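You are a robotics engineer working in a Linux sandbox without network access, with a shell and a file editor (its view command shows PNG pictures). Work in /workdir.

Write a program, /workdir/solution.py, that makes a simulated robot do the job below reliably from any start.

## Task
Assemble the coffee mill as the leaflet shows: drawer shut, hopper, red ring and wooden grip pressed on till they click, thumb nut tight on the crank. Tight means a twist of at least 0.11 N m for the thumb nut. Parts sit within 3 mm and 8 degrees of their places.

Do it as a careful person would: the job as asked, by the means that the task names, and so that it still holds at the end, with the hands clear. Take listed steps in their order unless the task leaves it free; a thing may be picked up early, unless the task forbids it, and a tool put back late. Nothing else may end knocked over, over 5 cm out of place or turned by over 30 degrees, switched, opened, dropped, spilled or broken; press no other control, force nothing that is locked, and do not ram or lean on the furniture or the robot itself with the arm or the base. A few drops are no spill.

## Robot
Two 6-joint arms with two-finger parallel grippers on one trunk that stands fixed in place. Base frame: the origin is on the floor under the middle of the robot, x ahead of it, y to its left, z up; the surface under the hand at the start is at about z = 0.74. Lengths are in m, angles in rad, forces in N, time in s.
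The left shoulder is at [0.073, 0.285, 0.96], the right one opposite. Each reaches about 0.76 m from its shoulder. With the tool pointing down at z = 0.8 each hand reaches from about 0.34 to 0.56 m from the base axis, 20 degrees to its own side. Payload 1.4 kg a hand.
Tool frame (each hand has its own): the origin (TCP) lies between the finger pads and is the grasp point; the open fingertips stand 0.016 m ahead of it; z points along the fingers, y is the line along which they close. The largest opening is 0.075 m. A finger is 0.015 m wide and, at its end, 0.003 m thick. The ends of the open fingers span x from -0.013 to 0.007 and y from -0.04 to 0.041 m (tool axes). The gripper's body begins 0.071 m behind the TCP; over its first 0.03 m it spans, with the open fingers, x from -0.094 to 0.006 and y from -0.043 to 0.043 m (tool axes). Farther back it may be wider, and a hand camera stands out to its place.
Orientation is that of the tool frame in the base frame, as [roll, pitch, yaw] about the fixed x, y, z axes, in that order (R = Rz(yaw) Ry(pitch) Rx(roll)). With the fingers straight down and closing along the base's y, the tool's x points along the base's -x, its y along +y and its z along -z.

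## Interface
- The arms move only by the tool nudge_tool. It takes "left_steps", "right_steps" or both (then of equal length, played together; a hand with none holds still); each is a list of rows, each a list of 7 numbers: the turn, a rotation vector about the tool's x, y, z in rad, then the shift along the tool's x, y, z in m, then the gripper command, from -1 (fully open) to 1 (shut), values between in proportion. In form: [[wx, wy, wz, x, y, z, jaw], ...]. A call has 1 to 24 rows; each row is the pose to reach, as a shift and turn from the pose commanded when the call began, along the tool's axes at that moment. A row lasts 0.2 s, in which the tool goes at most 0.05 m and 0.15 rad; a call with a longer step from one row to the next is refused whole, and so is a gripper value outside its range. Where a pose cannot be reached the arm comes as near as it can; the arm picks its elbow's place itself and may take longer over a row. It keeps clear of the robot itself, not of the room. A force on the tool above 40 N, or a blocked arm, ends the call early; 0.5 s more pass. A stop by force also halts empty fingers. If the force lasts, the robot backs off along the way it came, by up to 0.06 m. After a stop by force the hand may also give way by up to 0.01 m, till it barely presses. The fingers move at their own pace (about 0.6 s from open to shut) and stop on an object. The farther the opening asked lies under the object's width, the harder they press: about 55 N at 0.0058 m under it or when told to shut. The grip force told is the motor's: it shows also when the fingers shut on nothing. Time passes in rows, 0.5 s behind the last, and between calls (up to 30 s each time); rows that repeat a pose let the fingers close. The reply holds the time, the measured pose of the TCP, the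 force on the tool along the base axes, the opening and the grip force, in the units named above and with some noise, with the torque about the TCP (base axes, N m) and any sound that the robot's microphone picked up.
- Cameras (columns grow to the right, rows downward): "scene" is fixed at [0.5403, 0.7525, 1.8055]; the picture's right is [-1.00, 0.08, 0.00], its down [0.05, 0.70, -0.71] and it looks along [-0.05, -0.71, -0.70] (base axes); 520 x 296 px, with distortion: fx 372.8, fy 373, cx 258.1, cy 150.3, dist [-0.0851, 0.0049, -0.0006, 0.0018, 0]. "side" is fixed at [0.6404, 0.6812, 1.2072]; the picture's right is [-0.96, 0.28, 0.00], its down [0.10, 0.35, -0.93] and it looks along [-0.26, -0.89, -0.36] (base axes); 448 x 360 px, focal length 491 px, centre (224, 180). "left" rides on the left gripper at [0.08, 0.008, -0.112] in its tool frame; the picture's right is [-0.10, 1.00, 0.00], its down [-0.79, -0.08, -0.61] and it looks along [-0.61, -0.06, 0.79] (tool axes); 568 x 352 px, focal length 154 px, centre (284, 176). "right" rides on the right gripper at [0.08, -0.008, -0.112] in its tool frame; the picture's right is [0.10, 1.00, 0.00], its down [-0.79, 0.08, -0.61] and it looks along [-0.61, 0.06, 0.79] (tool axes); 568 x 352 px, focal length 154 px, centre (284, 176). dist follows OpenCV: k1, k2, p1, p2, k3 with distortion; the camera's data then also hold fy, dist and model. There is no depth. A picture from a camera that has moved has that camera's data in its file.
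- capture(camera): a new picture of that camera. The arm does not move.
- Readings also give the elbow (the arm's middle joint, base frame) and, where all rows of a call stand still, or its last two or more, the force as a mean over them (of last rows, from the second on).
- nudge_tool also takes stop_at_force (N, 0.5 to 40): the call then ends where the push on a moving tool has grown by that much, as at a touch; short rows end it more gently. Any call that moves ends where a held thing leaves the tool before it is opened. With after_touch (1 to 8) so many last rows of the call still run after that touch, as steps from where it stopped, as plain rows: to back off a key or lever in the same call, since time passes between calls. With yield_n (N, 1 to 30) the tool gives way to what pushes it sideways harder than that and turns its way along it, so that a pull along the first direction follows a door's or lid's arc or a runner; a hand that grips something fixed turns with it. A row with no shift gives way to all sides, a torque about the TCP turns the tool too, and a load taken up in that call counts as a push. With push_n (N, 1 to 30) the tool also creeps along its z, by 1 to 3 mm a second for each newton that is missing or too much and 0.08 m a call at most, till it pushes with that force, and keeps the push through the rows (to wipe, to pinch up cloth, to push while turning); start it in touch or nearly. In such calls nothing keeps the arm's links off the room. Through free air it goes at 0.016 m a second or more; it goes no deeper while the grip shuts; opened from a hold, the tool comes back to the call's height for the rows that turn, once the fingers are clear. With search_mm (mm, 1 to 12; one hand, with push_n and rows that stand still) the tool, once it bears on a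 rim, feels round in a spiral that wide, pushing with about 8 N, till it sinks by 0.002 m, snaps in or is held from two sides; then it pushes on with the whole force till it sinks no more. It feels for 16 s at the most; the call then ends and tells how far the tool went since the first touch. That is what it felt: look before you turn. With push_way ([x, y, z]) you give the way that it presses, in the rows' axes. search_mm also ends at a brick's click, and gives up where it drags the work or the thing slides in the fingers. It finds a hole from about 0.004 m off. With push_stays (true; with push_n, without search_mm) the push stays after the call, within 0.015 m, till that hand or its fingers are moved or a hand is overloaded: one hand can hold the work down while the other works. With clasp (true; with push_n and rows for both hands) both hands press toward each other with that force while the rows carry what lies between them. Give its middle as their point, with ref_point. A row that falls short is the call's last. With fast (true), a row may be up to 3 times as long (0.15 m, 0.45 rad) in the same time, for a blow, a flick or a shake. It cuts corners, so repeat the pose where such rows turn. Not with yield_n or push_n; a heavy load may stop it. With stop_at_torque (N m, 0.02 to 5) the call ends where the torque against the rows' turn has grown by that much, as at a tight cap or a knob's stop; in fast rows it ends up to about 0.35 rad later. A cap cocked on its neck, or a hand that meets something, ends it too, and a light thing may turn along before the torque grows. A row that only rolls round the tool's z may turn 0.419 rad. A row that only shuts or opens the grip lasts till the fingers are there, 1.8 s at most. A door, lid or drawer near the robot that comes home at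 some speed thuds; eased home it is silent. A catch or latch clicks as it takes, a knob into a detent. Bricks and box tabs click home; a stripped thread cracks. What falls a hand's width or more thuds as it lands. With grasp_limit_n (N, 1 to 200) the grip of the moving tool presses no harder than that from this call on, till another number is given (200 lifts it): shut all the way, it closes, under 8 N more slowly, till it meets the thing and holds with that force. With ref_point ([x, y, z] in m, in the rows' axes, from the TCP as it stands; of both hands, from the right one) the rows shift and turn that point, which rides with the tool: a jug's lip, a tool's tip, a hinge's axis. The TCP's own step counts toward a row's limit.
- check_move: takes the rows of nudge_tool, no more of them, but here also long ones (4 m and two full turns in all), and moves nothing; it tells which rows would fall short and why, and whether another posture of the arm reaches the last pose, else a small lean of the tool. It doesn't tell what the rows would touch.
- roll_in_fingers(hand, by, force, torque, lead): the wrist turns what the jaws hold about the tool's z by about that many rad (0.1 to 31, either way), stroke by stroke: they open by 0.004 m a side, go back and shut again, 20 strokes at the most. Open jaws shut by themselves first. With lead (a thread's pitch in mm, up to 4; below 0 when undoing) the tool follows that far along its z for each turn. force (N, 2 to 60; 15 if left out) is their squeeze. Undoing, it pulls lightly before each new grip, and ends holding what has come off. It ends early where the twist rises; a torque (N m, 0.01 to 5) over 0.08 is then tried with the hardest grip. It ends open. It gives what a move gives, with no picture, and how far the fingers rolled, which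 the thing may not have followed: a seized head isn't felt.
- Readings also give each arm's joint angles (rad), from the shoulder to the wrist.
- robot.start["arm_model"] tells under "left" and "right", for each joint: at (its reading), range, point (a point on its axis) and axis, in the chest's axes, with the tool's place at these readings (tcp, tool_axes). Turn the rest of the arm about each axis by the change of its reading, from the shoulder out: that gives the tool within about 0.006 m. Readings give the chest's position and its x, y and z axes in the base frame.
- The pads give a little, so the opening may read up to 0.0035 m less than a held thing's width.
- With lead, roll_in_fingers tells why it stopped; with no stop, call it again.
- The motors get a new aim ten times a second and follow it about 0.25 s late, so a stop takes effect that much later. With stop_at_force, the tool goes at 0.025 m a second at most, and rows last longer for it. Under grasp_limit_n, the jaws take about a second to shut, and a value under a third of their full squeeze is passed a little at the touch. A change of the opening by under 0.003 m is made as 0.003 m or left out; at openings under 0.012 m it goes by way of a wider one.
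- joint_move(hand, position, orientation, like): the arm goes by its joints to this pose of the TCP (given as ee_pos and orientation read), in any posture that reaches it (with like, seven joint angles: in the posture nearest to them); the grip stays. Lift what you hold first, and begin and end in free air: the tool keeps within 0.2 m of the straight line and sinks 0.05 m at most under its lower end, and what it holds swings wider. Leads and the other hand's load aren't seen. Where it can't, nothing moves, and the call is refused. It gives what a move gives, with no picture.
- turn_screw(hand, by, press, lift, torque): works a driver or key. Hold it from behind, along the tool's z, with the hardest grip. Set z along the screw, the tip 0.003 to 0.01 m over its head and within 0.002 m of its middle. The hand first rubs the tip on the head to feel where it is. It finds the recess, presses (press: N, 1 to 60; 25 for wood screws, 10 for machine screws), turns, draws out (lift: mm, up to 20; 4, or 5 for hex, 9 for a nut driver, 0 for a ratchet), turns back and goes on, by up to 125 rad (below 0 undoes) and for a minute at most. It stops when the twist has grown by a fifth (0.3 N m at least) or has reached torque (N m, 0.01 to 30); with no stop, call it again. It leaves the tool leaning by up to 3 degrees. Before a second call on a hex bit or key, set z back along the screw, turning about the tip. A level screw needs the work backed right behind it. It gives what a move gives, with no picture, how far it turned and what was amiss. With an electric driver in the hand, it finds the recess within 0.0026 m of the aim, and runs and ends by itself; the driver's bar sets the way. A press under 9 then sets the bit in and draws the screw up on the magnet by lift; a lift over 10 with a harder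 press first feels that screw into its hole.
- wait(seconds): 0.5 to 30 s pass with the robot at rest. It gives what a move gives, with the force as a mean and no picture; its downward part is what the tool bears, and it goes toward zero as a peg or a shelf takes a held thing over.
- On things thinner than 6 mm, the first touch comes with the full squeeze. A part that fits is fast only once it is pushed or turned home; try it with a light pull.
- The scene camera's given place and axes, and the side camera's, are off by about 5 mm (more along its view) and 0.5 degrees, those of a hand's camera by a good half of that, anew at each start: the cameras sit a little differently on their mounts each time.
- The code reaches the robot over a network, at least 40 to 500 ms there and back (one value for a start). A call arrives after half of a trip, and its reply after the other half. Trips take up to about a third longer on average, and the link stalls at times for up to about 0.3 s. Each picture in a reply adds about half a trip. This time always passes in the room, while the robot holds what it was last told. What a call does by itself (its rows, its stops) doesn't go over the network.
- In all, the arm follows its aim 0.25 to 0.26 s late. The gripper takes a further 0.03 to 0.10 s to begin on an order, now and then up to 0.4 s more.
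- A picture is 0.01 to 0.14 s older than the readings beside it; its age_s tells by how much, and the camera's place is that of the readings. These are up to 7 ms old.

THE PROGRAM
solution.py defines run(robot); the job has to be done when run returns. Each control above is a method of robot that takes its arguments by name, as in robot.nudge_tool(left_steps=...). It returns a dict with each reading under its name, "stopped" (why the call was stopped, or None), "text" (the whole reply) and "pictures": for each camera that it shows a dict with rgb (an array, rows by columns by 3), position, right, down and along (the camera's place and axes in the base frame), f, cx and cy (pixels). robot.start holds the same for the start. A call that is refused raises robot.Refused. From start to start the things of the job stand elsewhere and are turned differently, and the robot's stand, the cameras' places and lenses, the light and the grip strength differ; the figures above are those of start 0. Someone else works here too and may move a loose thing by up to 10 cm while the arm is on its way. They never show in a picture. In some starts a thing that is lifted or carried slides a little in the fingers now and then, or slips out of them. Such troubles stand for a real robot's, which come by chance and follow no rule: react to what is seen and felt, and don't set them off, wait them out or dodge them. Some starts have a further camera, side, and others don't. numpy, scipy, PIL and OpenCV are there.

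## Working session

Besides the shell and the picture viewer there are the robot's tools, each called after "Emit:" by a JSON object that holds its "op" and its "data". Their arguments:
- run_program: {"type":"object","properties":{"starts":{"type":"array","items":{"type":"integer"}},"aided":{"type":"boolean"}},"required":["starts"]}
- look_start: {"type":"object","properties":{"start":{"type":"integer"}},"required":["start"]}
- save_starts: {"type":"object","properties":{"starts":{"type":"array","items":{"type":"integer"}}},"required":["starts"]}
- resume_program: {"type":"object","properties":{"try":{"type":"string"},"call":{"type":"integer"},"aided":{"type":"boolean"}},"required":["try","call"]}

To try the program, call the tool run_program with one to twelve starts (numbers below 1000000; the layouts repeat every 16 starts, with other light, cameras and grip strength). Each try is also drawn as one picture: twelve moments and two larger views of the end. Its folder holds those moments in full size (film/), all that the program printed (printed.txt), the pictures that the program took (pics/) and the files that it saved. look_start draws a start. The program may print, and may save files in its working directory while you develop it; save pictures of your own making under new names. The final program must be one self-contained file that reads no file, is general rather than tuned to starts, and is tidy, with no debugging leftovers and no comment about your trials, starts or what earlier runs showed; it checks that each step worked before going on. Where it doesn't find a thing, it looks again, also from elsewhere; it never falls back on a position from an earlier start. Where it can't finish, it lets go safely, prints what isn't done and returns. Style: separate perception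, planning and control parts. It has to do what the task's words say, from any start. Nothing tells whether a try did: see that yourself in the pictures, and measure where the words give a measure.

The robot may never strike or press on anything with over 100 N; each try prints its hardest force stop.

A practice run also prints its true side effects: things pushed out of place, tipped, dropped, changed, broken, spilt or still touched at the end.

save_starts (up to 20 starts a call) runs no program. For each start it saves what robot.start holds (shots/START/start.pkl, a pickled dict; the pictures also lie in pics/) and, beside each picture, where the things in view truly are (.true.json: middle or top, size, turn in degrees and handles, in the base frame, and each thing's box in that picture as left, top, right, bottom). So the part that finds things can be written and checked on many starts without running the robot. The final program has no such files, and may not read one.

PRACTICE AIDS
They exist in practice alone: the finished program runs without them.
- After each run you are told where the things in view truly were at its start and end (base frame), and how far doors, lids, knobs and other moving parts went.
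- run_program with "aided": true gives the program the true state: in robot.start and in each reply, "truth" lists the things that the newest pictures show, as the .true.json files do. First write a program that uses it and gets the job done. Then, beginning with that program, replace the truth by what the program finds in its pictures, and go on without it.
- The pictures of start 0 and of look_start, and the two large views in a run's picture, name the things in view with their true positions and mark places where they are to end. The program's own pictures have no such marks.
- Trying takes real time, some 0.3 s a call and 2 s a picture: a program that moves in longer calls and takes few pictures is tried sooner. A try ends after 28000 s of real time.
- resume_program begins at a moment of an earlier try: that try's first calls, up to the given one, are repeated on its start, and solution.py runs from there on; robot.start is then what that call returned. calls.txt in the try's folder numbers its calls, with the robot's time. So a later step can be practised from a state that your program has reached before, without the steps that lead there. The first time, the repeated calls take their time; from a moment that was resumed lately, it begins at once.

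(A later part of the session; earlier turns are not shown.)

```bash
cd /workdir && cat src/c_tracking.py
```

```text
# ======================================================================================
# Perception: pictures and outlines
# ======================================================================================

Body = namedtuple("Body", "shape pose frame")
Outline = namedtuple("Outline", "points pixels normals owners inside outside")

# Colours of the materials as parts of the table's colour.
TINT = np.array([[1, 1, 1], [.40, .31, .29], [.62, .43, .27], [.75, .62, .42], [.22, .23, .26],
                 [.70, .72, .78], [.62, .48, .14], [.85, .28, .28], [.25, .25, .26], [.25, .25, .26],
                 [.40, .31, .29]])
WHITE = 180.0
STRESS_HUE = 2 * np.eye(3) - 1 / 3


def colour_code(tints):
    """Colours in a measure that is zero for the table, and in which shade counts for less than hue."""
    return np.log((tints + 0.1) / 1.1) @ (3 * np.eye(3) - 2 / 3)


def is_bare(tints):
    code = colour_code(tints)
    return (code.mean(-1) > -0.36) & (code.std(-1) < 0.17)


def stated_pose(picture):
    axes = np.c_[picture["right"], picture["down"], picture["along"]]
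    return pose(Rotation.from_matrix(axes).as_matrix(), picture["position"])


class View:
    """One picture with its lens; `pose` is the best estimate of where the camera was."""

    def __init__(self, camera, picture, readings):
        self.camera, self.readings = camera, readings
        self.image = picture["rgb"].astype(np.float32)
        self.size = np.array(self.image.shape[1::-1])
        self.focal = np.array([picture["f"], picture.get("fy", picture["f"])])
        self.centre = np.array([picture["cx"], picture["cy"]]) - 0.5
        self.lens = picture.get("dist")
        self.pose = stated_pose(picture)
        self.robot = []
        self.image *= WHITE / self.table_colour()

    def table_colour(self):
        pixels = np.c_[tuple(grid(np.arange(0, self.size[0], 6), np.arange(0, self.size[1], 6)))]
        working = (np.abs(self.on_plane(pixels, TABLE_Z)[:, :2] - [0.47, 0]) < [0.22, 0.45]).all(1)
        colours = self.image[tuple((pixels[working] if working.sum() > 150 else pixels).T[::-1])]
        return np.median(colours[colours.sum(1) >= 0.7 * np.percentile(colours.sum(1), 85)], axis=0) + 1

    def tints(self):
        """The colours as parts of the colour that the table has nearby."""
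        table = is_bare(self.image / WHITE)[..., None].astype(np.float32)
        sums = cv2.GaussianBlur(np.dstack([self.image * table, table]), (0, 0), 20)
        return self.image / ((sums[..., :3] + 0.01 * WHITE) / (sums[..., 3:] + 0.01))

    def tints_at(self, points):
        return cv2.remap(self.tints, self.project(points).astype(np.float32), None, cv2.INTER_LINEAR, borderValue=(1, 1, 1))

    def shows(self, points, things):
        """Which of the points lie in the picture where neither the robot nor one of these things is."""
        free = self.covers(self.project(points))
        free[free] = cast(things + self.robot, self.pose[:3, 3], unit(points[free] - self.pose[:3, 3]))[2] < 0
        return free

    def on_plane(self, pixels, height):
        """Where the rays through these pixels come down to that height; far away if they don't."""
        rays, eye = self.rays(pixels), self.pose[:3, 3]
        return eye + rays * ((height - eye[2]) / np.minimum(rays[:, 2:], -0.01))

    def bend(self, xy):
        """The lens's distortion of points on the unit plane."""
        k1, k2, p1, p2, k3 = self.lens
        x, y = xy[..., 0], xy[..., 1]
        rr = np.minimum(x * x + y * y, 1.5 * ((self.size / 2 / self.focal) ** 2).sum())
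        skew = np.stack([2 * p1 * x * y + p2 * (rr + 2 * x * x), p1 * (rr + 2 * y * y) + 2 * p2 * x * y], -1)
        return xy * (rr * (k1 + rr * (k2 + rr * k3)))[..., None] + np.clip(skew, -0.05, 0.05)

    def local(self, points):
        return (points - self.pose[:3, 3]) @ self.pose[:3, :3]

    def project(self, points):
        q = self.local(points)
        xy = np.where(q[..., 2:] > 0.015, q[..., :2] / np.maximum(q[..., 2:], 0.015), 50.0)
        if self.lens is not None:
            xy = xy + self.bend(xy)
        return xy * self.focal + self.centre

    def rays(self, pixels):
        xy = seen = (pixels - self.centre) / self.focal
        for _ in range(0 if self.lens is None else 5):
            xy = seen - self.bend(xy)
        return unit(np.c_[xy, np.ones(len(xy))] @ self.pose[:3, :3].T)

    def covers(self, pixels, border=3):
        return ((pixels >= border) & (pixels <= self.size - 1 - border)).all(-1)

    def slopes(self, line):
        """How far each outline point moves along its normal (px) with a twist of the scene."""
        q, n = self.local(line.points), line.normals * self.focal
        g = (np.c_[n, -(n * q[:, :2]).sum(1) / q[:, 2]] / q[:, 2:]) @ self.pose[:3, :3].T
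        return np.c_[g, np.cross(line.points, g)]


def outline(view, bodies, wanted):
    """Where the bodies with the indices `wanted` should show a change of material."""
    eye, found = view.pose[:3, 3], [np.zeros((0, 10))]
    for k in wanted:
        shape, T, _ = bodies[k]
        if view.covers(view.project(apply(T, shape.corners))).any():
            p, t, inset = map(np.vstack, zip(*[s.edges(apply(inv(T), eye)) for s in shape.solids]))
            found.append(np.c_[apply(T, p), t @ T[:3, :3].T, inset @ T[:3, :3].T, np.full(len(p), k)])
    rows = np.vstack(found)
    rows = rows[view.covers(view.project(rows[:, :3]))]
    rows = rows[cast(bodies, eye, unit(rows[:, :3] - eye))[0] > norm(rows[:, :3] - eye) - 0.7 * MM]
    pixels = view.project(rows[:, :3])
    normals = unit(view.project(rows[:, :3] + 1e-4 * rows[:, 3:6]) - pixels)[:, ::-1] * [-1, 1]
    across = np.vstack([pixels + s * normals for s in (-1.8, -0.15, 0.15, 1.8)])
    depth, material, _ = (a.reshape(4, -1) for a in cast(bodies, eye, view.rays(across)))
    keep = np.flatnonzero((material[1] != material[2]) & (material[0] == material[1]) & (material[2] == material[3]))
    keep = keep[np.unique((pixels[keep] // 2) @ [1, 1000], return_index=True)[1]]
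    flip = (depth[1] > depth[2])[keep]
    points = rows[keep, :3] + rows[keep, 6:9]
    near, far = np.where(flip, material[2:0:-1, keep], material[1:3, keep])
    return Outline(points, view.project(points), normals[keep] * np.where(flip, -1, 1)[:, None],
                   rows[keep, 9].astype(int), near, far)


def likeness(change, inside, outside):
    """How strongly changes of colour speak for an edge between two materials; shadows may undo all but the hue."""
    expected = TINT[outside] - TINT[inside]
    tinge = expected - expected.mean(1, keepdims=True)
    plain = np.einsum("nsc,nc->ns", change @ STRESS_HUE, unit(expected @ STRESS_HUE))
    hue = 2 * np.maximum(np.einsum("nsc,nc->ns", change, unit(tinge) * (norm(tinge) > 0.12)[:, None]), 0)
    shaded = np.hypot(hue, np.minimum(np.abs(change.sum(-1)) / np.sqrt(3), 1.5 * hue))
    either_way = (outside == ROBOT) | ((inside == STEEL) & (outside == TABLE))
    return np.where(either_way[:, None], norm(change @ STRESS_HUE), np.maximum(plain, shaded))


def find_edges(view, line, reach):
    """For each outline point: how far along its normal (px) the picture shows that edge, and how clearly."""
    steps = np.arange(-np.ceil(reach.max()) - 1, np.ceil(reach.max()) + 1.1, 0.5)
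    profile = 0
    for aside in (-0.8, 0, 0.8):
        at = line.pixels + aside * line.normals[:, ::-1] * [1, -1]
        at = (at[:, None] + steps[:, None] * line.normals[:, None]).astype(np.float32)
        profile = profile + cv2.remap(view.image, at, None, cv2.INTER_CUBIC, borderMode=cv2.BORDER_REPLICATE) / 3
    score = likeness(profile[:, 2:] - profile[:, :-2], line.inside, line.outside)
    steps, mid = steps[2:-2], score[:, 1:-1]
    peaks = np.where((mid >= score[:, 2:]) & (mid > score[:, :-2]) & (np.abs(steps) <= reach[:, None]), mid, 0)
    best = (peaks * np.exp(-(steps / reach[:, None]) ** 2)).argmax(1)
    rows = np.arange(len(best))
    before, top, after = score[rows, best], peaks[rows, best], score[rows, best + 2]
    offset = steps[best] + 0.25 * (before - after) / np.minimum(before - 2 * top + after, -1e-6)
    clear = top > 5
    return np.where(clear, offset, 0), np.where(clear, top ** 2 / (top ** 2 + 20 ** 2), 0)


# ======================================================================================
# Perception: one Kalman filter for the arms' errors, the cameras and the things
# ======================================================================================

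def spread(xy, z, lean, yaw):
    """Standard deviations of a pose, from mm and degrees."""
    return np.array([xy * MM, xy * MM, z * MM, lean * DEG, lean * DEG, yaw * DEG])


PLAY = spread(0.7, 0.6, 0.17, 0.17)
EDGE_NOISE, EDGE_BIAS = 0.5, np.array([0.12, 0.12, 0.25])
WELL_SEEN, FEW_POINTS = 0.5, 14
CELL = 5 * MM
TABLE_GRID = np.stack(np.meshgrid(np.arange(0.1, 0.95, CELL), np.arange(-0.85, 0.85, CELL), TABLE_Z, indexing="ij"), -1)[:, :, 0]


def carried(R, origin):
    """Turns steps along and about the axes R, at `origin`, into twists about the base's origin."""
    x, y, z = origin
    return np.block([[R, np.array([[0, -z, y], [z, 0, -x], [-y, x, 0]]) @ R], [np.zeros((3, 3)), R]])


class Frame:
    """An uncertain pose that rides on a parent frame, or on the room."""
    size = 6

    def __init__(self, name, parent, value):
        self.name, self.parent, self.value = name, parent, value
        self.slot = None

    def parent_pose(self):
        return np.eye(4) if self.parent is None else self.parent.pose

    @property
    def pose(self):
        return self.parent_pose() @ self.value

    def correct(self, step):
        self.value = twisted(self.value, step)

    def effect(self):
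        return carried(self.parent_pose()[:3, :3], self.pose[:3, 3])


class Linkage(Frame):
    """An arm's tool pose: the read joint angles, their unknown offsets, and their sag under weight."""
    size = 10

    def __init__(self, hand, parent):
        super().__init__(hand, parent, np.array([0, 0, 0, 0, 0, 0, 0.005, 0.005, 0.05, 0.1]))
        self.q = np.zeros(6)

    def sag(self, q):
        """The lever arms of the weights that bend the second to the fifth joint."""
        shoulder, elbow, wrist, tool = chain(self.name, q)
        out, finger = rot_z(SIDE[self.name] * q[..., 0])[..., 0], tool[..., :3, 2]
        at_wrist = ((WRIST * wrist[..., :3, 0] + 0.07 * finger) * out).sum(-1)
        at_elbow = at_wrist + 1.6 * ((wrist[..., :3, 3] - elbow) * out).sum(-1)
        at_shoulder = at_elbow + 2.8 * ((elbow - shoulder) * out).sum(-1)
        sideways = 0.07 * SIDE[self.name] * (np.cross(finger, UP) * wrist[..., :3, 2]).sum(-1)
        return np.stack([at_shoulder, at_elbow, at_wrist, sideways], -1)

    def misreading(self, q):
        return self.value[:6] + (self.sag(q) * self.value[6:]) @ np.eye(4, 6, 1)

    def mounting(self):
        return self.parent.pose @ shift(-ARM_BASE[self.name])

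    def true_joints(self, q):
        return q + self.misreading(q)

    @property
    def pose(self):
        return self.mounting() @ forward(self.name, self.true_joints(self.q))

    def correct(self, step):
        self.value = self.value + step

    def effect(self):
        steps = jacobian(self.name, self.true_joints(self.q)) @ np.c_[np.eye(6), np.eye(6, 4, -1) * self.sag(self.q)]
        return carried(self.parent.pose[:3, :3], self.pose[:3, 3]) @ steps


def read_pose(reply, hand):
    return pose(Rotation.from_euler("xyz", reply[hand + "_orientation"]).as_matrix(), reply[hand + "_ee_pos"])


def limb_pose(start, end):
    z = unit(end - start)
    y = unit(np.cross(z, [0.01, 0.02, 1]))
    return pose(np.stack([np.cross(y, z), y, z], -1), start)


class World:
    """What is believed about the arms and the things, and how surely."""

    def __init__(self, start):
        self.frames, self.cov = [], np.zeros((0, 0))
        self.links, self.tools, self.cameras, self.mounts, self.opening = {}, {}, {}, {}, {}
        for hand in HANDS:
            base = self.add(Frame("base", None, pose(rot_y(-0.015), ARM_BASE[hand])), spread(7, 5, 0.6, 0.2))
            self.links[hand] = self.add(Linkage(hand, base), [.015, .025, .025, .05, .04, .04, .01, .015, .06, .08])
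            self.tools[hand] = self.add(Frame(hand, self.links[hand], np.eye(4)), PLAY)
            self.mounts[hand] = inv(read_pose(start, hand)) @ stated_pose(start["pictures"][hand])
            self.cameras[hand] = self.add(Frame("camera", self.tools[hand], self.mounts[hand]), spread(3, 3, .3, .3))
        for name, picture in start["pictures"].items():
            if name not in HANDS:
                self.cameras[name] = self.add(Frame("camera", None, stated_pose(picture)), spread(7, 7, 0.5, 0.5))
        self.things = {name: self.add(Frame(name, None, np.eye(4)), np.ones(6)) for name in SHAPES}
        self.known, self.fixtures = set(), []
        self.table = np.ones(TABLE_GRID.shape[:2], bool)
        self.take_readings(start)

    def add(self, frame, sigma):
        frame.slot = slice(len(self.cov), len(self.cov) + frame.size)
        self.frames.append(frame)
        self.cov = np.pad(self.cov, (0, frame.size))
        self.cov[frame.slot, frame.slot] = np.diag(np.square(sigma))
        return frame

    def pose(self, name):
        return self.things[name].pose

    def tool(self, hand):
        return self.tools[hand].pose

    def put(self, name, T, sigma, parent=None):
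        """Believe anew that a thing is at T, riding on `parent`; sigma is along the parent's axes."""
        frame = self.things[name]
        frame.parent = parent
        frame.value = inv(frame.parent_pose()) @ T
        self.cov[frame.slot] = self.cov[:, frame.slot] = 0
        self.known.update(self.group(name))
        self.loosen(name, sigma)

    def forget(self, name):
        self.known.difference_update(self.group(name))

    def loose(self):
        """The things that are neither held nor ride on another."""
        return [name for name, frame in self.things.items() if frame.parent is None]

    def missing(self):
        return [name for name in self.loose() if name not in self.known]

    def holder(self, name):
        return next((hand for hand in HANDS if self.things[name].parent is self.tools[hand]), None)

    def loosen(self, name, sigma):
        slot = self.things[name].slot
        self.cov[slot, slot] += np.diag(np.square(sigma) + 1e-12)

    def take_readings(self, reply):
        self.readings = reply
        for hand in HANDS:
            self.move_joints(hand, inverse(hand, read_pose(reply, hand)))
            self.opening[hand] = reply[hand + "_grip_width"]

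    def move_joints(self, hand, q):
        """The small error that the arm's model leaves over fades as the posture changes."""
        link, play = self.links[hand], self.tools[hand]
        way = np.abs(q - link.q).max()
        kept = np.exp(-way / 0.4 - min(way / 0.06, 0.06))
        link.q = q
        play.value = twisted(np.eye(4), kept * difference(play.value, np.eye(4)))
        self.cov[play.slot] *= kept
        self.cov[:, play.slot] *= kept
        self.cov[play.slot, play.slot] += (1 - kept ** 2) * np.diag(PLAY ** 2)

    def joints_for(self, hand, T):
        """The joint readings at which the tool truly is at T (one pose or a stack)."""
        link = self.links[hand]
        q = inverse(hand, inv(link.mounting()) @ T @ inv(self.tools[hand].value))
        return q - link.misreading(q - link.misreading(q))

    def arm_shapes(self, hand, q, opening):
        """An arm's pieces from the fingers up, where they truly are for one or many joint readings."""
        link = self.links[hand]
        shoulder, elbow, wrist, tool = chain(hand, link.true_joints(q))
        pieces = hand_shapes(tool, opening) + [(WRIST_MOTORS, wrist), (LIMB, limb_pose(elbow, wrist[..., :3, 3])),
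                                               (LIMB, limb_pose(shoulder, elbow))]
        return [(shape, link.mounting() @ T) for shape, T in pieces]

    def arm_bodies(self, hand):
        pieces = hand_shapes(self.tool(hand), self.opening[hand])
        pieces += self.arm_shapes(hand, self.links[hand].q, 0)[len(pieces):]
        return [Body(shape, T, None) for shape, T in pieces]

    def robot_bodies(self, camera):
        """The robot as a camera sees it; only a hand's own fingers are followed."""
        bodies = [Body(TRUNK, np.eye(4), None)]
        for hand in HANDS:
            arm = self.arm_bodies(hand)
            bodies += [b._replace(frame=self.tools[hand]) for b in arm[:2]] + [arm[2]] if hand == camera else arm
        return bodies

    def on_table(self, points):
        """Which of the stacked point sets lie wholly over the table."""
        cells = np.clip((points - TABLE_GRID[0, 0])[..., :2] // CELL, 0, np.array(self.table.shape) - 1).astype(int)
        return self.table[cells[..., 0], cells[..., 1]].all(-1)

    def thing_bodies(self, without=()):
        return [Body(SHAPES[name], self.pose(name), self.things[name])
                for name in SHAPES if name in self.known and name not in without] + self.fixtures

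    def group(self, name):
        """The thing and all that rides on it."""
        return [name] + [rider for other, frame in self.things.items() if frame.parent is self.things[name]
                         for rider in self.group(other)]

    def motion(self, frame):
        """The twist of a frame for a step in each of the filter's unknowns."""
        S = np.zeros((6, len(self.cov)))
        while frame is not None:
            S[:, frame.slot] = frame.effect()
            frame = frame.parent
        return S

    def save(self):
        return [(f.parent, f.value) for f in self.frames], self.cov.copy(), set(self.known)

    def restore(self, saved):
        for frame, (parent, value) in zip(self.frames, saved[0]):
            frame.parent, frame.value = parent, value
        self.cov, self.known = saved[1].copy(), set(saved[2])

    def sightings(self, view, names, narrowing):
        """The edges that one picture shows near the outlines, for each followed frame."""
        view.pose = self.cameras[view.camera].pose
        bodies = self.thing_bodies() + self.robot_bodies(view.camera)
        line = outline(view, bodies, [k for k, b in enumerate(bodies) if b.frame and b.frame.name in names])
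        unsure = (line.inside == ROBOT) | ((line.inside == LID) & (line.outside == CHERRY))
        line = Outline(*(a[~unsure] for a in line))
        slopes, camera = view.slopes(line), self.motion(self.cameras[view.camera])
        groups, reach = [], np.full(len(slopes), 2.0)
        for frame in dict.fromkeys(bodies[k].frame for k in line.owners):
            own = np.isin(line.owners, [k for k, b in enumerate(bodies) if b.frame is frame])
            if own.sum() >= 5:
                S = self.motion(frame) - camera
                doubt = np.sqrt(((slopes[own] @ (S @ self.cov @ S.T)) * slopes[own]).sum(1))
                reach[own] = np.maximum(np.minimum(2.5 * doubt, 16) * narrowing, 2)
                groups.append((frame.name, own, S))
        if not groups:
            return []
        offset, clarity = find_edges(view, line, reach)
        return [Sighting(name, S, np.c_[slopes[own], line.normals[own], np.ones(own.sum())],
                         offset[own], clarity[own], reach[own], (line.inside[own] != STEEL) + 0.25)
                for name, own, S in groups]

    def fit(self, views, names):
        """Corrects the belief by the outlines of `names`; tells for each how much of it was seen in place."""
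        prior, total = np.linalg.inv(self.cov), np.zeros(len(self.cov))
        for round_ in range(9):
            seen = [s for view in views for s in self.sightings(view, names, 0.65 ** round_)]
            step = np.zeros(len(total))
            for strictness in (1, 2, 3, 3):
                H, b = prior.copy(), -prior @ total
                for sighting in seen:
                    own_H, own_b = sighting.equations(step, strictness)
                    H, b = H + own_H, b + own_b
                step = np.linalg.solve(H, b)
            for frame in self.frames:
                frame.correct(step[frame.slot])
            total += step
            if all(s.reach.max() <= 2 and np.abs(s.moved(step)).mean() < 0.25 for s in seen):
                break
        cov = np.linalg.inv(H)
        self.cov = (cov + cov.T) / 2
        counts = {}
        for sighting in seen:
            counts[sighting.name] = counts.get(sighting.name, 0) + sighting.count(step)
        return {name: hits / points for name, (hits, points) in counts.items() if points >= FEW_POINTS}

    def follow(self, views):
        """Fits all known things; those that aren't where they were are left out of the correction."""
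        names, saved, matches = self.known | set(HANDS), self.save(), {}
        while True:
            matches.update(self.fit(views, names))
            missing = {name for name in names if matches.get(name, 1) < WELL_SEEN}
            if not missing:
                break
            names -= missing
            self.restore(saved)
        for view in views:
            view.pose, view.robot = self.cameras[view.camera].pose, self.robot_bodies(view.camera)
        return matches


class Sighting(namedtuple("Sighting", "name motion slopes offset clarity reach weight")):
    """The edges found for one frame in one picture. They share a small unknown shift and swelling."""

    def moved(self, step):
        return self.slopes[:, :6] @ (self.motion @ step)

    def equations(self, step, strictness):
        miss = (self.offset - self.moved(step)) * strictness / (self.reach + 0.5)
        weighted = self.slopes.T * (self.clarity / (1 + miss ** 2) ** 2 / (EDGE_NOISE * self.reach / 2) ** 2)
        H, b = weighted @ self.slopes, weighted @ self.offset
        shared = H[:6, 6:] @ np.linalg.inv(H[6:, 6:] + np.diag(EDGE_BIAS ** -2))
        return self.motion.T @ (H[:6, :6] - shared @ H[6:, :6]) @ self.motion, self.motion.T @ (b[:6] - shared @ b[6:])

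    def count(self, step):
        hit = (np.abs(self.offset - self.moved(step)) < 1) & (self.clarity > 0.15)
        return np.array([self.weight[hit].sum(), self.weight.sum()])
```

```bash
cd /workdir && cat src/d_finding.py
```

```text
# ======================================================================================
# Perception: finding things by their colours
# ======================================================================================

Find = namedtuple("Find", "score pose")
SEARCH_YAWS = {"box": range(0, 90, 10), "drawer": range(0, 360, 15), "hopper": range(0, 180, 15),
               "stand": range(0, 90, 15), "crank": range(0, 360, 12), "burr": range(0, 180, 15)}
PATCH_STEPS, DRAWING = np.arange(-30, 31) / 14, np.s_[12:-12, 12:-12]


def disc(radius):
    return cv2.getStructuringElement(cv2.MORPH_ELLIPSE, (2 * radius + 1,) * 2)


def correlate(image, pattern):
    return cv2.matchTemplate(image.astype(np.float32), pattern.astype(np.float32), cv2.TM_CCORR)


class Patch:
    """The piece of a view round one spot, to be compared with drawings of a thing."""

    def __init__(self, view, centre, radius, others):
        self.eye, self.centre = view.pose[:3, 3], centre
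        axes = limb_pose(self.eye, centre)[:3, :2]
        self.points = centre + radius * np.stack(np.meshgrid(PATCH_STEPS, PATCH_STEPS), -1) @ axes.T
        cell = norm(np.diff(view.project(self.points[30, 30:32]), axis=0))[0] + 1e-6
        self.blur = np.hypot(0.7, min(0.7 / cell, 3))
        self.free = view.shows(self.points, others)
        self.worth = self.free[20:41, 20:41].mean() ** 2 * min(cell, 1.5)
        self.seen = colour_code(cv2.GaussianBlur(view.tints_at(self.points), (0, 0), 0.7)) * self.free[..., None]

    def compare(self, bodies):
        """How much of the colours these bodies explain (1: all, 0: no more than the bare table), and after what shift."""
        rays = unit(self.points[DRAWING] - self.eye)
        material = cast(bodies, self.eye, rays.reshape(-1, 3))[1].reshape(rays.shape[:2])
        drawn = colour_code(cv2.GaussianBlur(TINT[material], (0, 0), self.blur))
        near = cv2.dilate((material != TABLE).astype(np.uint8), disc(4))
        power = (drawn ** 2).sum(-1)
        gain = 2 * correlate(self.seen, drawn) - correlate((self.seen ** 2).sum(-1), near)
        scores = gain / (0.85 * correlate(self.free, power) + 0.15 * power.sum() + 1e-6)
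        row, column = np.unravel_index(scores.argmax(), scores.shape)
        ray = self.points[row + 18, column + 18] - self.eye
        return scores.max(), self.eye + ray * (self.centre[2] - self.eye[2]) / min(ray[2], -1e-3) - self.centre


class Finder:
    """Finds the table, the leaflet and things whose place isn't known."""

    def __init__(self, world):
        self.world = world

    def votes(self, views, height):
        """For each cell over the table: in how many views it is bare, and in how many something unknown is there."""
        points, bare, taken = TABLE_GRID + height * UP, 0, 0
        for view in views:
            shown, plain = view.shows(points, self.world.thing_bodies()), is_bare(view.tints_at(points))
            bare, taken = bare + (shown & plain), taken + (shown & ~plain)
        return bare, taken

    def map_table(self, views):
        bare, taken = self.votes(views, 0)
        _, labels = cv2.connectedComponents(cv2.morphologyEx((bare > taken).astype(np.uint8), cv2.MORPH_OPEN, disc(3)))
        top = np.pad(labels == np.bincount(labels[labels > 0], minlength=2).argmax(), 40).astype(np.uint8)
        self.world.table = cv2.erode(cv2.dilate(top, disc(30)), disc(33))[40:-40, 40:-40] > 0

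    def find_leaflet(self, views):
        """Looks for the place at which its pictures are dark and the gaps between them light."""
        rows = [np.array(row) for row in LEAFLET_PICTURES]
        marks = np.vstack(rows + [(row[1:] + row[:-1]) / 2 + [0, 12] for row in rows])
        signs = np.where(np.arange(len(marks)) < sum(map(len, rows)), 1, -1.5)
        marks = np.c_[marks, np.zeros(len(marks))] * MM @ LEAFLET_SLOPE.T

        def best_of(direction, distance, turn):
            places = pose(rot_z(direction)) @ pose(rot_z(turn - np.pi / 2), np.outer(distance, [1, 0, 0]) + TABLE_Z * UP)
            scores = np.zeros(len(places))
            for some in batches(np.arange(len(places)), 20000):
                for view in views:
                    tints = view.tints_at(apply(places[some], marks))
                    scores[some] += np.clip(2.5 * (0.9 - tints[..., 2]), 0, 1) @ signs
            k = scores.argmax()
            return scores[k], places[k], (direction[k], distance[k], turn[k])

        found = best_of(*grid(np.arange(-1.3, 1.3, 0.025), np.arange(0.5, 1, 0.02), np.arange(-0.6, 0.61, 0.1)))[2]
        fine = np.linspace(-1, 1, 11)
        score, place, _ = best_of(*grid(*(at + span * fine for at, span in zip(found, (0.03, 0.03, 0.12)))))
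        self.world.fixtures = [Body(LEAFLET, place, None)] if score > 3 * len(views) else []

    def spots(self, views):
        """The middles of unknown things on the table, and how thick each is."""
        bare, taken = self.votes(views, 8 * MM)
        thickness = cv2.distanceTransform((taken > 1.5 * bare).astype(np.uint8), cv2.DIST_L2, 5)
        thickness = cv2.GaussianBlur(thickness, (0, 0), 1.5)
        in_reach = np.min([norm(TABLE_GRID[..., :2] - ARM_BASE[hand][:2]) for hand in HANDS], axis=0) < 0.82
        peaks = (thickness >= cv2.dilate(thickness, disc(4))) & (thickness > 0.3) & self.world.table & in_reach
        return TABLE_GRID[peaks], thickness[peaks] * CELL

    def weigh(self, name, views, poses):
        """The best of these poses for a thing and its riders, shifted to where the best views show it."""
        world, shape = self.world, SHAPES[name]
        group = world.group(name)
        riders = [(SHAPES[other], inv(world.pose(name)) @ world.pose(other)) for other in group]
        centre = apply(poses, shape.middle[None]).mean((0, 1))
        patches = [Patch(view, centre, shape.radius, world.thing_bodies(group)) for view in views]
        patches = sorted([p for p in patches if p.worth > 0.03], key=lambda p: -p.worth)[:4]
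        if not patches:
            return Find(np.nan, poses[0])
        worth = np.array([p.worth for p in patches])
        results = [[p.compare([(s, T @ on) for s, on in riders]) for p in patches] for T in poses]
        scores = np.array([[max(score, -0.5) for score, _ in row] for row in results]) @ worth / worth.sum()
        best = scores.argmax()
        return Find(scores[best], shift(np.median([way for _, way in results[best]], axis=0)) @ poses[best])

    def search(self, name, views, lean=0.0):
        """The likeliest pose of a thing that rests on the table with this lean."""
        shape, rest = SHAPES[name], resting(name, lean)
        yaws = np.array(range(0, 360, 15) if lean else SEARCH_YAWS.get(name, [0])) * DEG
        rough = [self.weigh(name, views, pose(rot_z(yaws[::2]), spot) @ rest) for spot, thickness in zip(*self.spots(views))
                 if 0.25 * shape.half[:2].min() < thickness + 2 * MM < 1.3 * shape.radius]
        finds = [self.weigh(name, views, pose(rot_z(yaws), [*(f.pose @ inv(rest))[:2, 3], TABLE_Z]) @ rest)
                 for f in sorted([f for f in rough if f.score > 0], key=lambda f: -f.score)[:3]]
        return max([Find(0, None), *finds], key=lambda f: f.score)

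    def swung(self, name, views, poses):
        """The one of these poses of a dark arm, swung about its hub, whose outer half shows darkest."""
        shape = SHAPES[name]
        marks = np.outer(np.linspace(0.55, 0.95, 8), [shape.corners[:, 0].max(), 0, 0]) + [0, 0, 7 * MM]
        points, scores = apply(poses, marks), 0
        for view in views:
            unlike = norm(colour_code(view.tints_at(points)) - colour_code(TINT[IRON]))
            depth, material, _ = cast(self.world.thing_bodies() + view.robot, view.pose[:3, 3],
                                      unit(points - view.pose[:3, 3]).reshape(-1, 3))
            hidden = depth.reshape(unlike.shape) < norm(points - view.pose[:3, 3])
            behind = norm(colour_code(view.tints_at(points)) - colour_code(TINT[material.reshape(unlike.shape)]))
            scores = scores + np.where(hidden, 0, np.clip(behind - unlike, -1, 1)).sum(1)
        return poses[(scores + 0.5 * (np.roll(scores, 1) + np.roll(scores, -1))).argmax()]

    def quarter_turn(self, views):
        """The turn that the box's pose needs for its front to be the side with the dark opening."""
        box, turns = self.world.pose("box"), pose(rot_z(np.arange(4) * np.pi / 2))
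        marks = np.array([(-15, -54.5, 42), (0, -54.5, 42), (15, -54.5, 42), (-44, -54.5, 36), (44, -54.5, 36)]) * MM
        points, darkness = apply(box @ turns, marks), np.zeros(4)
        for view in views:
            faced = -((box @ turns)[:, :3, 1] * unit(view.pose[:3, 3] - points[:, 1])).sum(1) > 0.35
            faced &= view.shows(points, self.world.thing_bodies(["box"])).all(1)
            light = np.log(view.tints_at(points)[..., 0] + 0.05)
            darkness += faced * (light[:, 3:].min(1) - light[:, :3].mean(1) - 0.15)
        return turns[darkness.argmax()]


# ======================================================================================
# Perception: looking
# ======================================================================================

SURELY_SEEN, LIKELY, CERTAIN = 0.7, 0.45, 0.8
LANDMARKS, SMALL_THINGS = ("box", "hopper", "drawer"), ("stand", "ring", "nut", "grip", "crank", "burr", "shaft")


class Lookout:
    """Takes pictures and keeps the belief in step with them."""

    def __init__(self, robot, world):
        self.robot, self.world, self.finder = robot, world, Finder(world)
        self.fixed_cameras = [name for name in world.cameras if name not in HANDS]
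        self.matches = {}

    def shoot(self, *cameras):
        return [View(name, self.robot.capture(camera=name)["pictures"][name], self.world.readings) for name in cameras]

    def look(self, *cameras):
        """Follows the known things in new pictures, also if they have slid a little, and forgets those that are gone."""
        world, views = self.world, self.shoot(*cameras)
        before = world.save()
        self.matches = world.follow(views)
        for name in SHAPES:
            if self.matches.get(name, 1) < SURELY_SEEN and (world.holder(name) or name in world.loose()):
                unmoved = world.save()
                world.restore(before)
                world.loosen(name, spread(3, 4, 5, 5) if world.holder(name) else spread(6, 0, 0, 6))
                loosened, matches = world.save(), world.follow(views)
                if matches.get(name, 0) > max(self.matches[name] + 0.12, 0.6):
                    before, self.matches = loosened, matches
                else:
                    world.restore(unmoved)
        for name in world.loose():
            if self.matches.get(name, 1) < SURELY_SEEN and self.is_gone(name, views):
                world.forget(name)
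        return views

    def is_gone(self, name, views):
        place = self.world.pose(name)
        find = self.finder.weigh(name, views, place[None])
        return find.score < 0.25 or norm(find.pose[:3, 3] - place[:3, 3]) > 5 * MM + 0.1 * SHAPES[name].radius

    def review(self, views):
        """Fits the belief to earlier pictures; tells how well each thing matched in most of them."""
        now, matches = self.world.readings, {}
        for view in views:
            self.world.take_readings(view.readings)
            for name, match in self.world.follow([view]).items():
                matches.setdefault(name, []).append(match)
        self.world.take_readings(now)
        return {name: np.median(values) for name, values in matches.items()}

    def take_stock(self, views):
        """First bearings. The big things are found in single pictures; they bring the cameras into line for the rest."""
        world, finder = self.world, self.finder
        world.put("shaft", SHAFT_IN_STAND, spread(0.5, 0.3, 0.7, 3), world.things["stand"])
        world.forget("stand")
        self.review(views)
        finder.map_table(views)
        for name in LANDMARKS:
            best, source = Find(LIKELY, None), None
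            for view in views:
                find = finder.search(name, [view]) if best.score < CERTAIN else best
                best, source = (find, view) if find.score > best.score else (best, source)
            if source:
                world.put(name, best.pose, spread(8, 0.1, 0.02, 8))
                if self.review([source] + views).get(name, 0) < WELL_SEEN:
                    world.forget(name)
        finder.find_leaflet(views)
        finder.map_table(views)
        self.face_box(views)
        self.locate(views, upright=True)

    def face_box(self, views):
        if "box" in self.world.known:
            self.world.things["box"].value = self.world.pose("box") @ self.finder.quarter_turn(views)

    def locate(self, views, upright=False):
        """Looks for the missing things in these pictures."""
        world = self.world
        for name in LANDMARKS + SMALL_THINGS:
            if name in world.missing():
                unfound = world.save()
                trials = [(LIKELY, unfound)]
                for lean in [0] if upright or name not in TOPPLED else [0, TOPPLED[name]]:
                    trials.append((self.try_find(name, views, lean) - 0.06 * (lean > 0), world.save()))
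                    world.restore(unfound)
                world.restore(max(trials, key=lambda trial: trial[0])[1])

    def try_find(self, name, views, lean):
        """Believes the thing to be where its colours are; tells how well colours and outline agree with that."""
        world = self.world
        score, place = self.finder.search(name, views, lean)
        if score < 0.3:
            return 0
        if name in ("box", "stand"):
            turn = yaw_of(world.pose(name)) - yaw_of(place)
            place = place @ pose(rot_z(turn - wrap(turn, np.pi / 2)))
        world.put(name, place, spread(5, 0.1 + lean / 2, 0.02 + lean, 8))
        centre = apply(place, SHAPES[name].middle[None])
        showing = [view for view in views if view.shows(centre, world.thing_bodies(world.group(name)))[0]]
        showing.sort(key=lambda view: norm(view.pose[:3, 3] - centre[0]) / view.focal[0])
        match = self.review(showing[:5][::-1]).get(name, score)
        return (score + match) / 2 if match > 0.35 else 0
```

```bash
cd /workdir && cat src/e_planning.py
```

```text
# ======================================================================================
# Planning: grasps
# ======================================================================================

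# Where a part may be held (mm, degrees). The fingertips go up to `bite` beyond the point and stay above
# `floor`. The part can be fitted to the mill if the tool's tilt is under `fitting_tilt`, else only carried.
# With `rim`, the hand is rolled a quarter turn and pinches the near side of a rim of that radius.
# Fingers that close ASKEW on flat sides turn the part into line with them.
Grip = namedtuple("Grip", "point floor headings width opening cost fitting_tilt bite rim", defaults=(0, 14, 0))
ALL_ROUND = np.arange(0, 360, 15)
ALONG_X, ALONG_Y, ASKEW = (0, 180), (90, 270), (15, 30, 150, 165, 195, 210, 330, 345)
GRIPS = {
    "box": [Grip((0, 0, 91), 86, ALL_ROUND[np.abs(ALL_ROUND % 180 - 90) > 25], 54.8, 75, 0)],
    "drawer": [*(Grip((x, -35.2, 33), 22, ALONG_X, 11.6, 30, 0, 40) for x in (-17, 17)),
               *(Grip((x, y, 34), 18, ALONG_Y, 4, 26, cost) for x in (-30, 30) for y, cost in ((5, 0.3), (48, 0.8))),
               *(Grip((x, 57.5, 34), 18, ALONG_X, 4, 26, 0.7) for x in (-15, 15)),
               *(Grip((x, -36.9, 43), 41.2, ways, 8.2, 34, 2) for x in (-31, 31) for ways in (ALONG_X, ASKEW))],
    "burr": [Grip((0, 0, 16.5), 12, ALL_ROUND, 37.6, 58, 0, 55), Grip((0, 0, 17.5), 12, ALL_ROUND, 37.6, 58, 1, 0, 4)],
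    "shaft": [Grip((0, 0, 84), 60, ALL_ROUND, 8, 32, 0, 65), Grip((0, 0, 64), 50, ALONG_X, 8, 32, 0.5, 70, 6)],
    "hopper": [Grip((0, 0, 55), 42, ALONG_X, 17.4, 38, 0, 35), Grip((0, 0, 55), 42, ASKEW, 17.4, 38, 0.5),
               Grip((-21, 0, 55), 46, (0,), 9.4, 28, 1), Grip((21, 0, 55), 46, (180,), 9.4, 28, 1),
               Grip((0, 0, 48.5), 30, ALL_ROUND, 4, 26, 2, 0, 6, 42.3)],
    "ring": [Grip((0, 0, 7), 2, ALL_ROUND, 29, 50, 0, 35, 10), Grip((0, 0, 10.5), 2, ALL_ROUND, 29, 50, 1, 0, 4)],
    "crank": [Grip((0, 0, 6), 2, ALONG_X, 18.6, 40, 0.3, 40), Grip((20, 0, 7), 2, ALONG_X, 11.4, 34, 0, 40),
              Grip((35, 0, 7), 2, ASKEW, 11.4, 38, 0.6)],
    "nut": [Grip((0, 0, 7), 2.5, ALL_ROUND, 23.4, 44, 0, 1, 9), Grip((0, 0, 10), 2.5, ALL_ROUND, 23.4, 44, 1, 0, 4)],
    "grip": [Grip((0, 0, 26), 14, ALL_ROUND, 29.8, 50, 0, 35, 11), Grip((0, 0, 27), 14, ALL_ROUND, 29.8, 50, 1, 0, 5)],
}
Grasp = namedtuple("Grasp", "approach tool width opening cost fits")
TILTS, RIM_TILTS = np.r_[-66:42:6, 42:67:3] * DEG, np.arange(30, 53, 3) * DEG
FINGER_RIM = np.array([(x, y, z) for z, *xs, _, _ in FINGER_SECTIONS[:4] for x in xs for y in (-15, 15)]) * MM


def grasps_of(name):
    """Tool poses in the part's frame, before and after the fingers close, at which the open hand clears the part."""
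    found = []
    for grip in GRIPS[name]:
        heading, tilt, roll = grid(np.array(grip.headings) * DEG, *((RIM_TILTS, [-90, 90]) if grip.rim else (TILTS, [0])))
        depth = grip.point[2] - grip.floor - 5.5 * np.abs(np.sin(tilt))
        overlap = np.clip(depth / np.cos(tilt), 4, grip.bite)
        lift = np.maximum(overlap * np.cos(tilt) - depth, 0)
        R = tool_axes(0 * tilt, tilt) @ rot_z(roll * DEG)
        hand = pose(R, (np.outer(lift, UP) - (16 - overlap)[:, None] * R[..., 2] - [grip.rim, 0, 0]) * MM)
        approach, tool = (pose(rot_z(turn), np.array(grip.point) * MM) @ hand
                          for turn in (heading, heading - wrap(heading, np.pi) * (grip.headings is ASKEW)))
        cost = grip.cost + 20 * (tilt - RIM_TILTS[0]) ** 2 * (grip.rim > 0)
        found.append([approach, tool, *np.outer([grip.width * MM, grip.opening * MM], np.ones(len(R))), cost,
                      np.abs(tilt) < grip.fitting_tilt * DEG])
    grasps = Grasp(*map(np.concatenate, zip(*found)))
    clear = gaps(hand_shapes(grasps.approach, grasps.opening), [(SHAPES[name], np.eye(4))], 3 * MM) > 1.4 * MM
    return Grasp(*(a[clear] for a in grasps))


# ======================================================================================
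# Planning: transfers, paths and viewpoints
# ======================================================================================

class Setback(Exception):
    """A step didn't go as planned."""


class NoWay(Setback):
    """No plan was found."""


Transfer = namedtuple("Transfer", "cost hand grasp goal")
LEAST_ROOM, TRAVEL_GAP, HOLD_GAP = 0.09, 30 * MM, 5 * MM
LIFT, DEAD_END = 40 * MM, 10.0
REST = np.array([-0.1, 0.0, 1.7, 1.15, np.pi / 2, 0.0])
BETWEEN_ARMS = np.array([0.42, 0.0])
DRAWER_MOUTH = shift(np.array([0, -135, 11]) * MM)
BOX_ROOM, DRAWER_ROOM = Shape(block(78, 78, (-9, 99), TABLE)), Shape(block(54, (-205, 0), (-9, 99), TABLE))


def rooms_against(name):
    """The spaces round the box that this thing has to stay out of."""
    return [BOX_ROOM] if name == "drawer" else [BOX_ROOM, DRAWER_ROOM]


def raised(T, height):
    return shift(np.multiply.outer(height, UP)) @ T


def within_limits(q, room=LEAST_ROOM):
    return np.clip(q, JOINT_LOW + room, JOINT_HIGH - room)


def joint_line(hand, start, end, step):
    """Joint vectors after `start` up to `end`, between which no part of the hand goes much over `step`."""
    T = forward(hand, np.linspace(start, end, 9))
    way = norm(np.diff(apply(T, np.array([[0, 0, 0], [0.1, 0, -0.13], [-0.1, 0, -0.1]])), axis=0)).max() * 8
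    return np.linspace(start, end, int(way / step) + 2)[1:]


class Planner:
    """Chooses how to move, from what the world is believed to be."""

    def __init__(self, world):
        self.world = world
        self.random = np.random.default_rng(0)
        self.grasps = {name: grasps_of(name) for name in GRIPS}

    def clearance(self, hand, q, opening, without=(), load=None, other_arm=True, keep_clear=()):
        """For a stack of joint readings: how near the arm and its load come to anything."""
        world = self.world
        moving = world.arm_shapes(hand, q, opening)[:-1]
        if load:
            moving.append((SHAPES[load], moving[2][1] @ inv(world.tool(hand)) @ world.pose(load)))
        fixed = world.thing_bodies([*without, *(world.group(load) if load else [])]) + [(TRUNK, np.eye(4)), *keep_clear]
        gap = gaps(moving, fixed + (world.arm_bodies(OTHER[hand]) if other_arm else []), TRAVEL_GAP)
        heights = [(T[:, 2, :3] @ shape.corners.T).min(1) + T[:, 2, 3] - TABLE_Z for shape, T in moving]
        return np.min([gap, *heights[2 if without else 0:]], axis=0)

    def reach_costs(self, name, hand, tools, rise, steepness=1.0):
        """For tool poses by place and grasp: how awkward it is for the arm to hold the part there and `rise` above."""
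        grasps = self.grasps[name]
        q, above = (self.world.joints_for(hand, T) for T in (tools, raised(tools, rise)))
        room = np.minimum(joint_room(q), joint_room(above))
        tilt = np.arctan2(-tools[..., 2, 0], -tools[..., 2, 2])
        cost = 2 * steepness * (tilt - 0.2) ** 2 + 0.15 * q[..., 5] ** 2 + 4 * np.maximum(0.25 - room, 0) + grasps.cost
        level = np.abs(tools[..., 2, 1] - grasps.tool[:, 2, 1]) < 0.2
        over_table = (tools[..., 2, :3] @ FINGER_RIM.T).min(-1) + tools[..., 2, 3] > TABLE_Z + 0.5 * MM
        return np.where((room > LEAST_ROOM) & level & over_table, cost, np.inf)

    def crowding_costs(self, name, hand, tools, rise, costs, touching=()):
        """Adds to these costs for how near the hand comes to other things."""
        costs, ignored = costs.copy(), [*self.world.group(name), *touching]
        place, grasp = np.nonzero(np.isfinite(costs))
        if len(place):
            tools, opening = tools[place, grasp], self.grasps[name].opening[grasp]
            _, first, same = np.unique(tools.reshape(-1, 16).round(4) + 0.0, True, True, axis=0)
            gap = np.min([self.clearance(hand, self.world.joints_for(hand, raised(tools[first], height)), opening[first],
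                                         ignored, other_arm=False) for height in (0, rise)], axis=0)
            costs[place, grasp] += np.where(gap > HOLD_GAP, 2 * (1 - gap / TRAVEL_GAP) ** 3, np.inf)[same.ravel()]
        return costs

    def holding(self, name, places):
        return places[:, None] @ self.grasps[name].tool

    def fitting_costs(self, name, places, rise, touching=(), hands=HANDS):
        tools, costs = self.holding(name, places), {}
        for hand in HANDS:
            reach = np.where(self.grasps[name].fits & (hand in hands), self.reach_costs(name, hand, tools, rise, 3), np.inf)
            costs[hand] = self.crowding_costs(name, hand, tools, rise, reach, touching)
        return costs

    def pick_costs(self, name):
        """By hand and grasp. For a part that is held already, only the present grasp counts."""
        world, grasps, holder = self.world, self.grasps[name], self.world.holder(name)
        if holder:
            miss = np.abs((world.pose(name) @ grasps.tool - world.tool(holder)) * [1, 1, 1, 50]).sum((1, 2)) + 0.3 * grasps.cost
            return {hand: np.where((miss == miss.min()) & (hand == holder), 0, np.inf)[None] for hand in HANDS}
        tools = (world.pose(name) @ grasps.approach)[None]
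        return {hand: self.crowding_costs(name, hand, tools, LIFT, self.reach_costs(name, hand, tools, LIFT, 0.3))
                for hand in HANDS}

    def best_of(self, name, goals, costs):
        """The cheapest transfer from tables of costs by hand, goal and grasp."""
        hand = min(costs, key=lambda h: costs[h].min())
        goal, grasp = np.unravel_index(costs[hand].argmin(), costs[hand].shape)
        return Transfer(costs[hand].min(), hand, Grasp(*(a[grasp] for a in self.grasps[name])), goals[goal])

    def transfer(self, name, goals, goal_costs):
        """The best way to take the part straight to one of the goals."""
        pick = self.pick_costs(name)
        return self.best_of(name, goals, {hand: pick[hand] + goal_costs[hand] for hand in HANDS})

    def stopover(self, name, goal_costs=None, keep_clear=()):
        """The best way to a free spot of the table; its cost includes taking the part on from there."""
        world, pick = self.world, self.pick_costs(name)
        x, y, yaw = grid(np.arange(0.24, 0.56, 0.03), np.arange(-0.54, 0.55, 0.03), ALL_ROUND[::2] * DEG)
        spots = pose(rot_z(yaw), np.c_[x, y, np.full(len(x), TABLE_Z)])[self.random.permutation(len(x))[:1200]]
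        spots = spots @ resting(name, TOPPLED[name] if name == "shaft" else 0)
        spots = spots[world.on_table(apply(spots, SHAPES[name].corners))]
        gap = gaps([(SHAPES[name], spots)], [*world.thing_bodies([name]), *keep_clear], 60 * MM)
        spots, gap = spots[gap > 30 * MM][:160], gap[gap > 30 * MM][:160]
        extra = 20 * (60 * MM - gap) + 1.5 * norm(spots[:, :3, 3] - world.pose(name)[:3, 3])
        onward = {hand: goal_costs[hand].min(0) if goal_costs else 0 for hand in HANDS}

        def totals(there, extra):
            second = np.min([(there[hand] + onward[hand]).min(1) for hand in HANDS], axis=0)
            third = DEAD_END + 10 * norm(spots[:, :2, 3] - BETWEEN_ARMS)
            return {hand: pick[hand] + there[hand] + (np.minimum(second, third) + extra)[:, None] for hand in HANDS}

        if not len(spots):
            raise NoWay("no free spot for the " + name)
        there = {hand: self.reach_costs(name, hand, self.holding(name, spots), LIFT, 0.5) for hand in HANDS}
        best = np.min([cost.min(1) for cost in totals(there, extra).values()], axis=0).argsort()[:12]
        spots = spots[best]
        there = {hand: self.crowding_costs(name, hand, self.holding(name, spots), LIFT, there[hand][best]) for hand in HANDS}
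        return self.best_of(name, spots, totals(there, extra[best]))

    def site(self):
        """Where to stand the box so that both hands reach it from above, and what lies in the way there."""
        world = self.world
        x, y, yaw = grid([0.3, 0.32, 0.34, 0.36], np.arange(-3, 4) * 0.025, ALL_ROUND * DEG)
        sites = pose(rot_z(yaw), np.c_[x, y, np.full(len(x), TABLE_Z)])
        sites = sites[world.on_table(apply(sites, SHAPES["box"].corners)) & ((sites @ DRAWER_MOUTH)[:, 0, 3] > 0.26)]
        reach = np.sort([norm(sites[:, :2, 3] - ARM_BASE[hand][:2]) for hand in HANDS], axis=0)
        in_way = {name: gaps([(room, sites) for room in rooms_against(name)], [(SHAPES[name], world.pose(name))], MM) <= 0
                  for name in SHAPES if name in world.known - {"box"}}
        extra = (60 * np.maximum(reach[0] - 0.38, 0) + 15 * np.maximum(reach[1] - 0.385, 0)
                 + sum(np.where(blocks, 1 if name in GRIPS else np.inf, 0) for name, blocks in in_way.items()))
        pick, tools = self.pick_costs("box"), self.holding("box", sites)
        costs = {hand: pick[hand] + self.reach_costs("box", hand, tools, LIFT, 0) + extra[:, None] for hand in HANDS}
        best = np.min(list(costs.values()), axis=(0, 2)).argsort()[:30]
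        drawer = np.min(list(self.fitting_costs("drawer", sites[best] @ DRAWER_MOUTH, LIFT, GRIPS).values()), axis=(0, 2))
        plan = self.best_of("box", sites[best], {hand: costs[hand][best] + drawer[:, None] for hand in HANDS})
        index = np.abs(sites - plan.goal).sum((1, 2)).argmin()
        return plan, [name for name in in_way if in_way[name][index]]

    def path(self, hand, goal, load=None):
        """Joint waypoints to the goal that keep well clear of everything."""
        start, opening = self.world.links[hand].q, self.world.opening[hand]
        ends = np.array([start, goal])
        tips = forward(hand, ends)
        end_gaps = self.clearance(hand, ends, opening, load=load)
        nodes = [start, goal]
        for q, T in zip(ends, tips):
            inward = -rot_z(bearing(hand, T[:3, 3]))[:, 0]
            nodes += [within_limits(inverse(hand, shift(up * UP + back * inward) @ T), 0.12)
                      for up, back in ((.03, 0), (.06, 0), (.1, 0), (.15, 0), (.22, 0), (.03, .07), (.1, .1), (.22, .1))]
            nodes += [np.r_[q[0], REST[1:]], np.r_[q[0], REST[1:] - [0.1, 0.2, 0, 0, 0]]]
        nodes = np.array(nodes)
        places = forward(hand, nodes)[:, :3, 3]
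        lengths = norm(places[:, None] - places) + 0.1 * norm(nodes[:, None] - nodes) + 0.01

        def is_free(i, j, margin):
            q = joint_line(hand, nodes[i], nodes[j], 15 * MM)
            ways = norm(forward(hand, q)[:, None, :3, 3] - tips[:, :3, 3])
            needed = np.minimum((end_gaps - 0.3 * np.abs(end_gaps) - MM + 0.25 * ways).min(1), margin)
            return (self.clearance(hand, q, opening, load=load) >= needed).all()

        for margin in (0.95 * TRAVEL_GAP, 0.5 * TRAVEL_GAP):
            edges, checked = lengths.copy(), {}
            while True:
                came_from = dijkstra(edges, indices=1, return_predecessors=True)[1]
                if came_from[0] < 0:
                    break
                route = [0]
                while route[-1] != 1:
                    route.append(came_from[route[-1]])
                for i, j in zip(route, route[1:]):
                    if (i, j) not in checked:
                        checked[i, j] = is_free(i, j, margin)
                    if not checked[i, j]:
                        edges[i, j] = edges[j, i] = 0
                        break
                else:
                    return nodes[route[1:]]
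        raise NoWay("no free path for the %s arm" % hand)

    def viewpoint(self, hand, target, names, slope, across=None, keep_clear=()):
        """Joints from which the hand's camera sees `target` from about `slope` above, crosswise to `across`."""
        world = self.world
        toward = bearing(hand, target)
        azimuth, rise, distance, aside, tilt = grid(toward + np.arange(-80, 81, 20) * DEG, slope + np.arange(-1, 3) * 0.2,
                                                    [.15, .18, .22, .27, .34, .45], np.arange(-40, 41, 20) * DEG,
                                                    np.arange(10, 75, 12) * DEG)
        sight = tool_axes(azimuth, np.pi / 2 - rise)[..., 2]
        R, eye = tool_axes(azimuth + aside, tilt), target - distance[:, None] * sight
        tools = pose(R, eye - R @ world.mounts[hand][:3, 3])
        q = world.joints_for(hand, tools)
        x, y, z = (sight[:, None] @ R @ world.mounts[hand][:3, :3])[:, 0].T
        cost = distance * (6 + 4 * z) + 1.5 * np.abs(rise - slope) + 0.1 * norm(q - REST)
        if across is not None:
            cost += 1.5 * np.cos(azimuth - across) ** 2
        usable = np.flatnonzero((joint_room(q) > 0.15) & (np.abs(x) < 1.1 * z) & (y > -0.7 * z) & (y < 0.5 * z))
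        usable = usable[cost[usable].argsort()]
        marks = target + 14 * MM * np.r_[np.eye(3), -np.eye(3)[:2]]
        others = world.thing_bodies(names) + world.arm_bodies(OTHER[hand])[2:]
        for batch in batches(usable, 60):
            for k in batch[self.clearance(hand, q[batch], FULL_OPENING, keep_clear=keep_clear) >= TRAVEL_GAP]:
                depth = cast(others + hand_shapes(tools[k], FULL_OPENING)[:3], eye[k], unit(marks - eye[k]))[0]
                if (depth > norm(marks - eye[k])).all():
                    return q[k]
        raise NoWay("no viewpoint for the %s camera" % hand)


    def backstop(self, hand, hub):
        """The tool pose at which the flat, shut fingers lie across the path of the crank's end, and its cost."""
        direction, tilt = grid(-SIDE[hand] * np.arange(0, 121, 15) * DEG, np.array([62, 66, 70, 74, 78]) * DEG)
        R = tool_axes(direction + np.pi - SIDE[hand] * 20 * DEG, tilt) @ rot_z(SIDE[hand] * np.pi / 2)
        tools = pose(R, hub + CRANK_LENGTH * MM * rot_z(direction)[..., 0]) @ shift([0, 0, 4 * MM])
        q, above = (self.world.joints_for(hand, T) for T in (tools, raised(tools, LIFT)))
        room = np.minimum(joint_room(q), joint_room(above))
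        gap = self.clearance(hand, q, 4 * MM, ["nut"], other_arm=False)
        cost = -100 * np.minimum(room, 0.15) - np.minimum(gap, 10 * MM) / MM - tilt
        cost = np.where((room > LEAST_ROOM) & (gap > HOLD_GAP), cost, np.inf)
        return cost.min(), tools[cost.argmin()]

    def reaches_over(self, hand, point):
        return joint_room(self.world.joints_for(hand, pose(tool_axes(bearing(hand, point), 0.0), point))) > LEAST_ROOM

    def poke(self, box, point):
        """The hand, and its axes, that best pushes along the box's y at this point with the flat of its fingers."""
        heading, tilt = grid(yaw_of(box) + np.array([0, np.pi]), np.arange(-24, 37, 6) * DEG)
        R, costs = tool_axes(heading, tilt), {}
        for hand in HANDS:
            q = np.array([self.world.joints_for(hand, pose(R, point + box[:3, :3] @ way))
                          for way in ((0, 0, 0), (0, -0.065, 0), (0, -0.065, 0.05))])
            gap = np.min([self.clearance(hand, row, 0.0, ["drawer"], other_arm=False) for row in q], axis=0)
            room = joint_room(q).min(0)
            cost = 4 * np.maximum(0.25 - room, 0) + tilt ** 2 + 0.2 * norm(q[2] - self.world.links[hand].q)
            costs[hand] = np.where((room > LEAST_ROOM) & (gap > 0), cost, np.inf)
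        hand = min(costs, key=lambda h: costs[h].min())
        if np.isinf(costs[hand].min()):
            raise NoWay("the drawer's knob is out of reach")
        return hand, R[costs[hand].argmin()]
```

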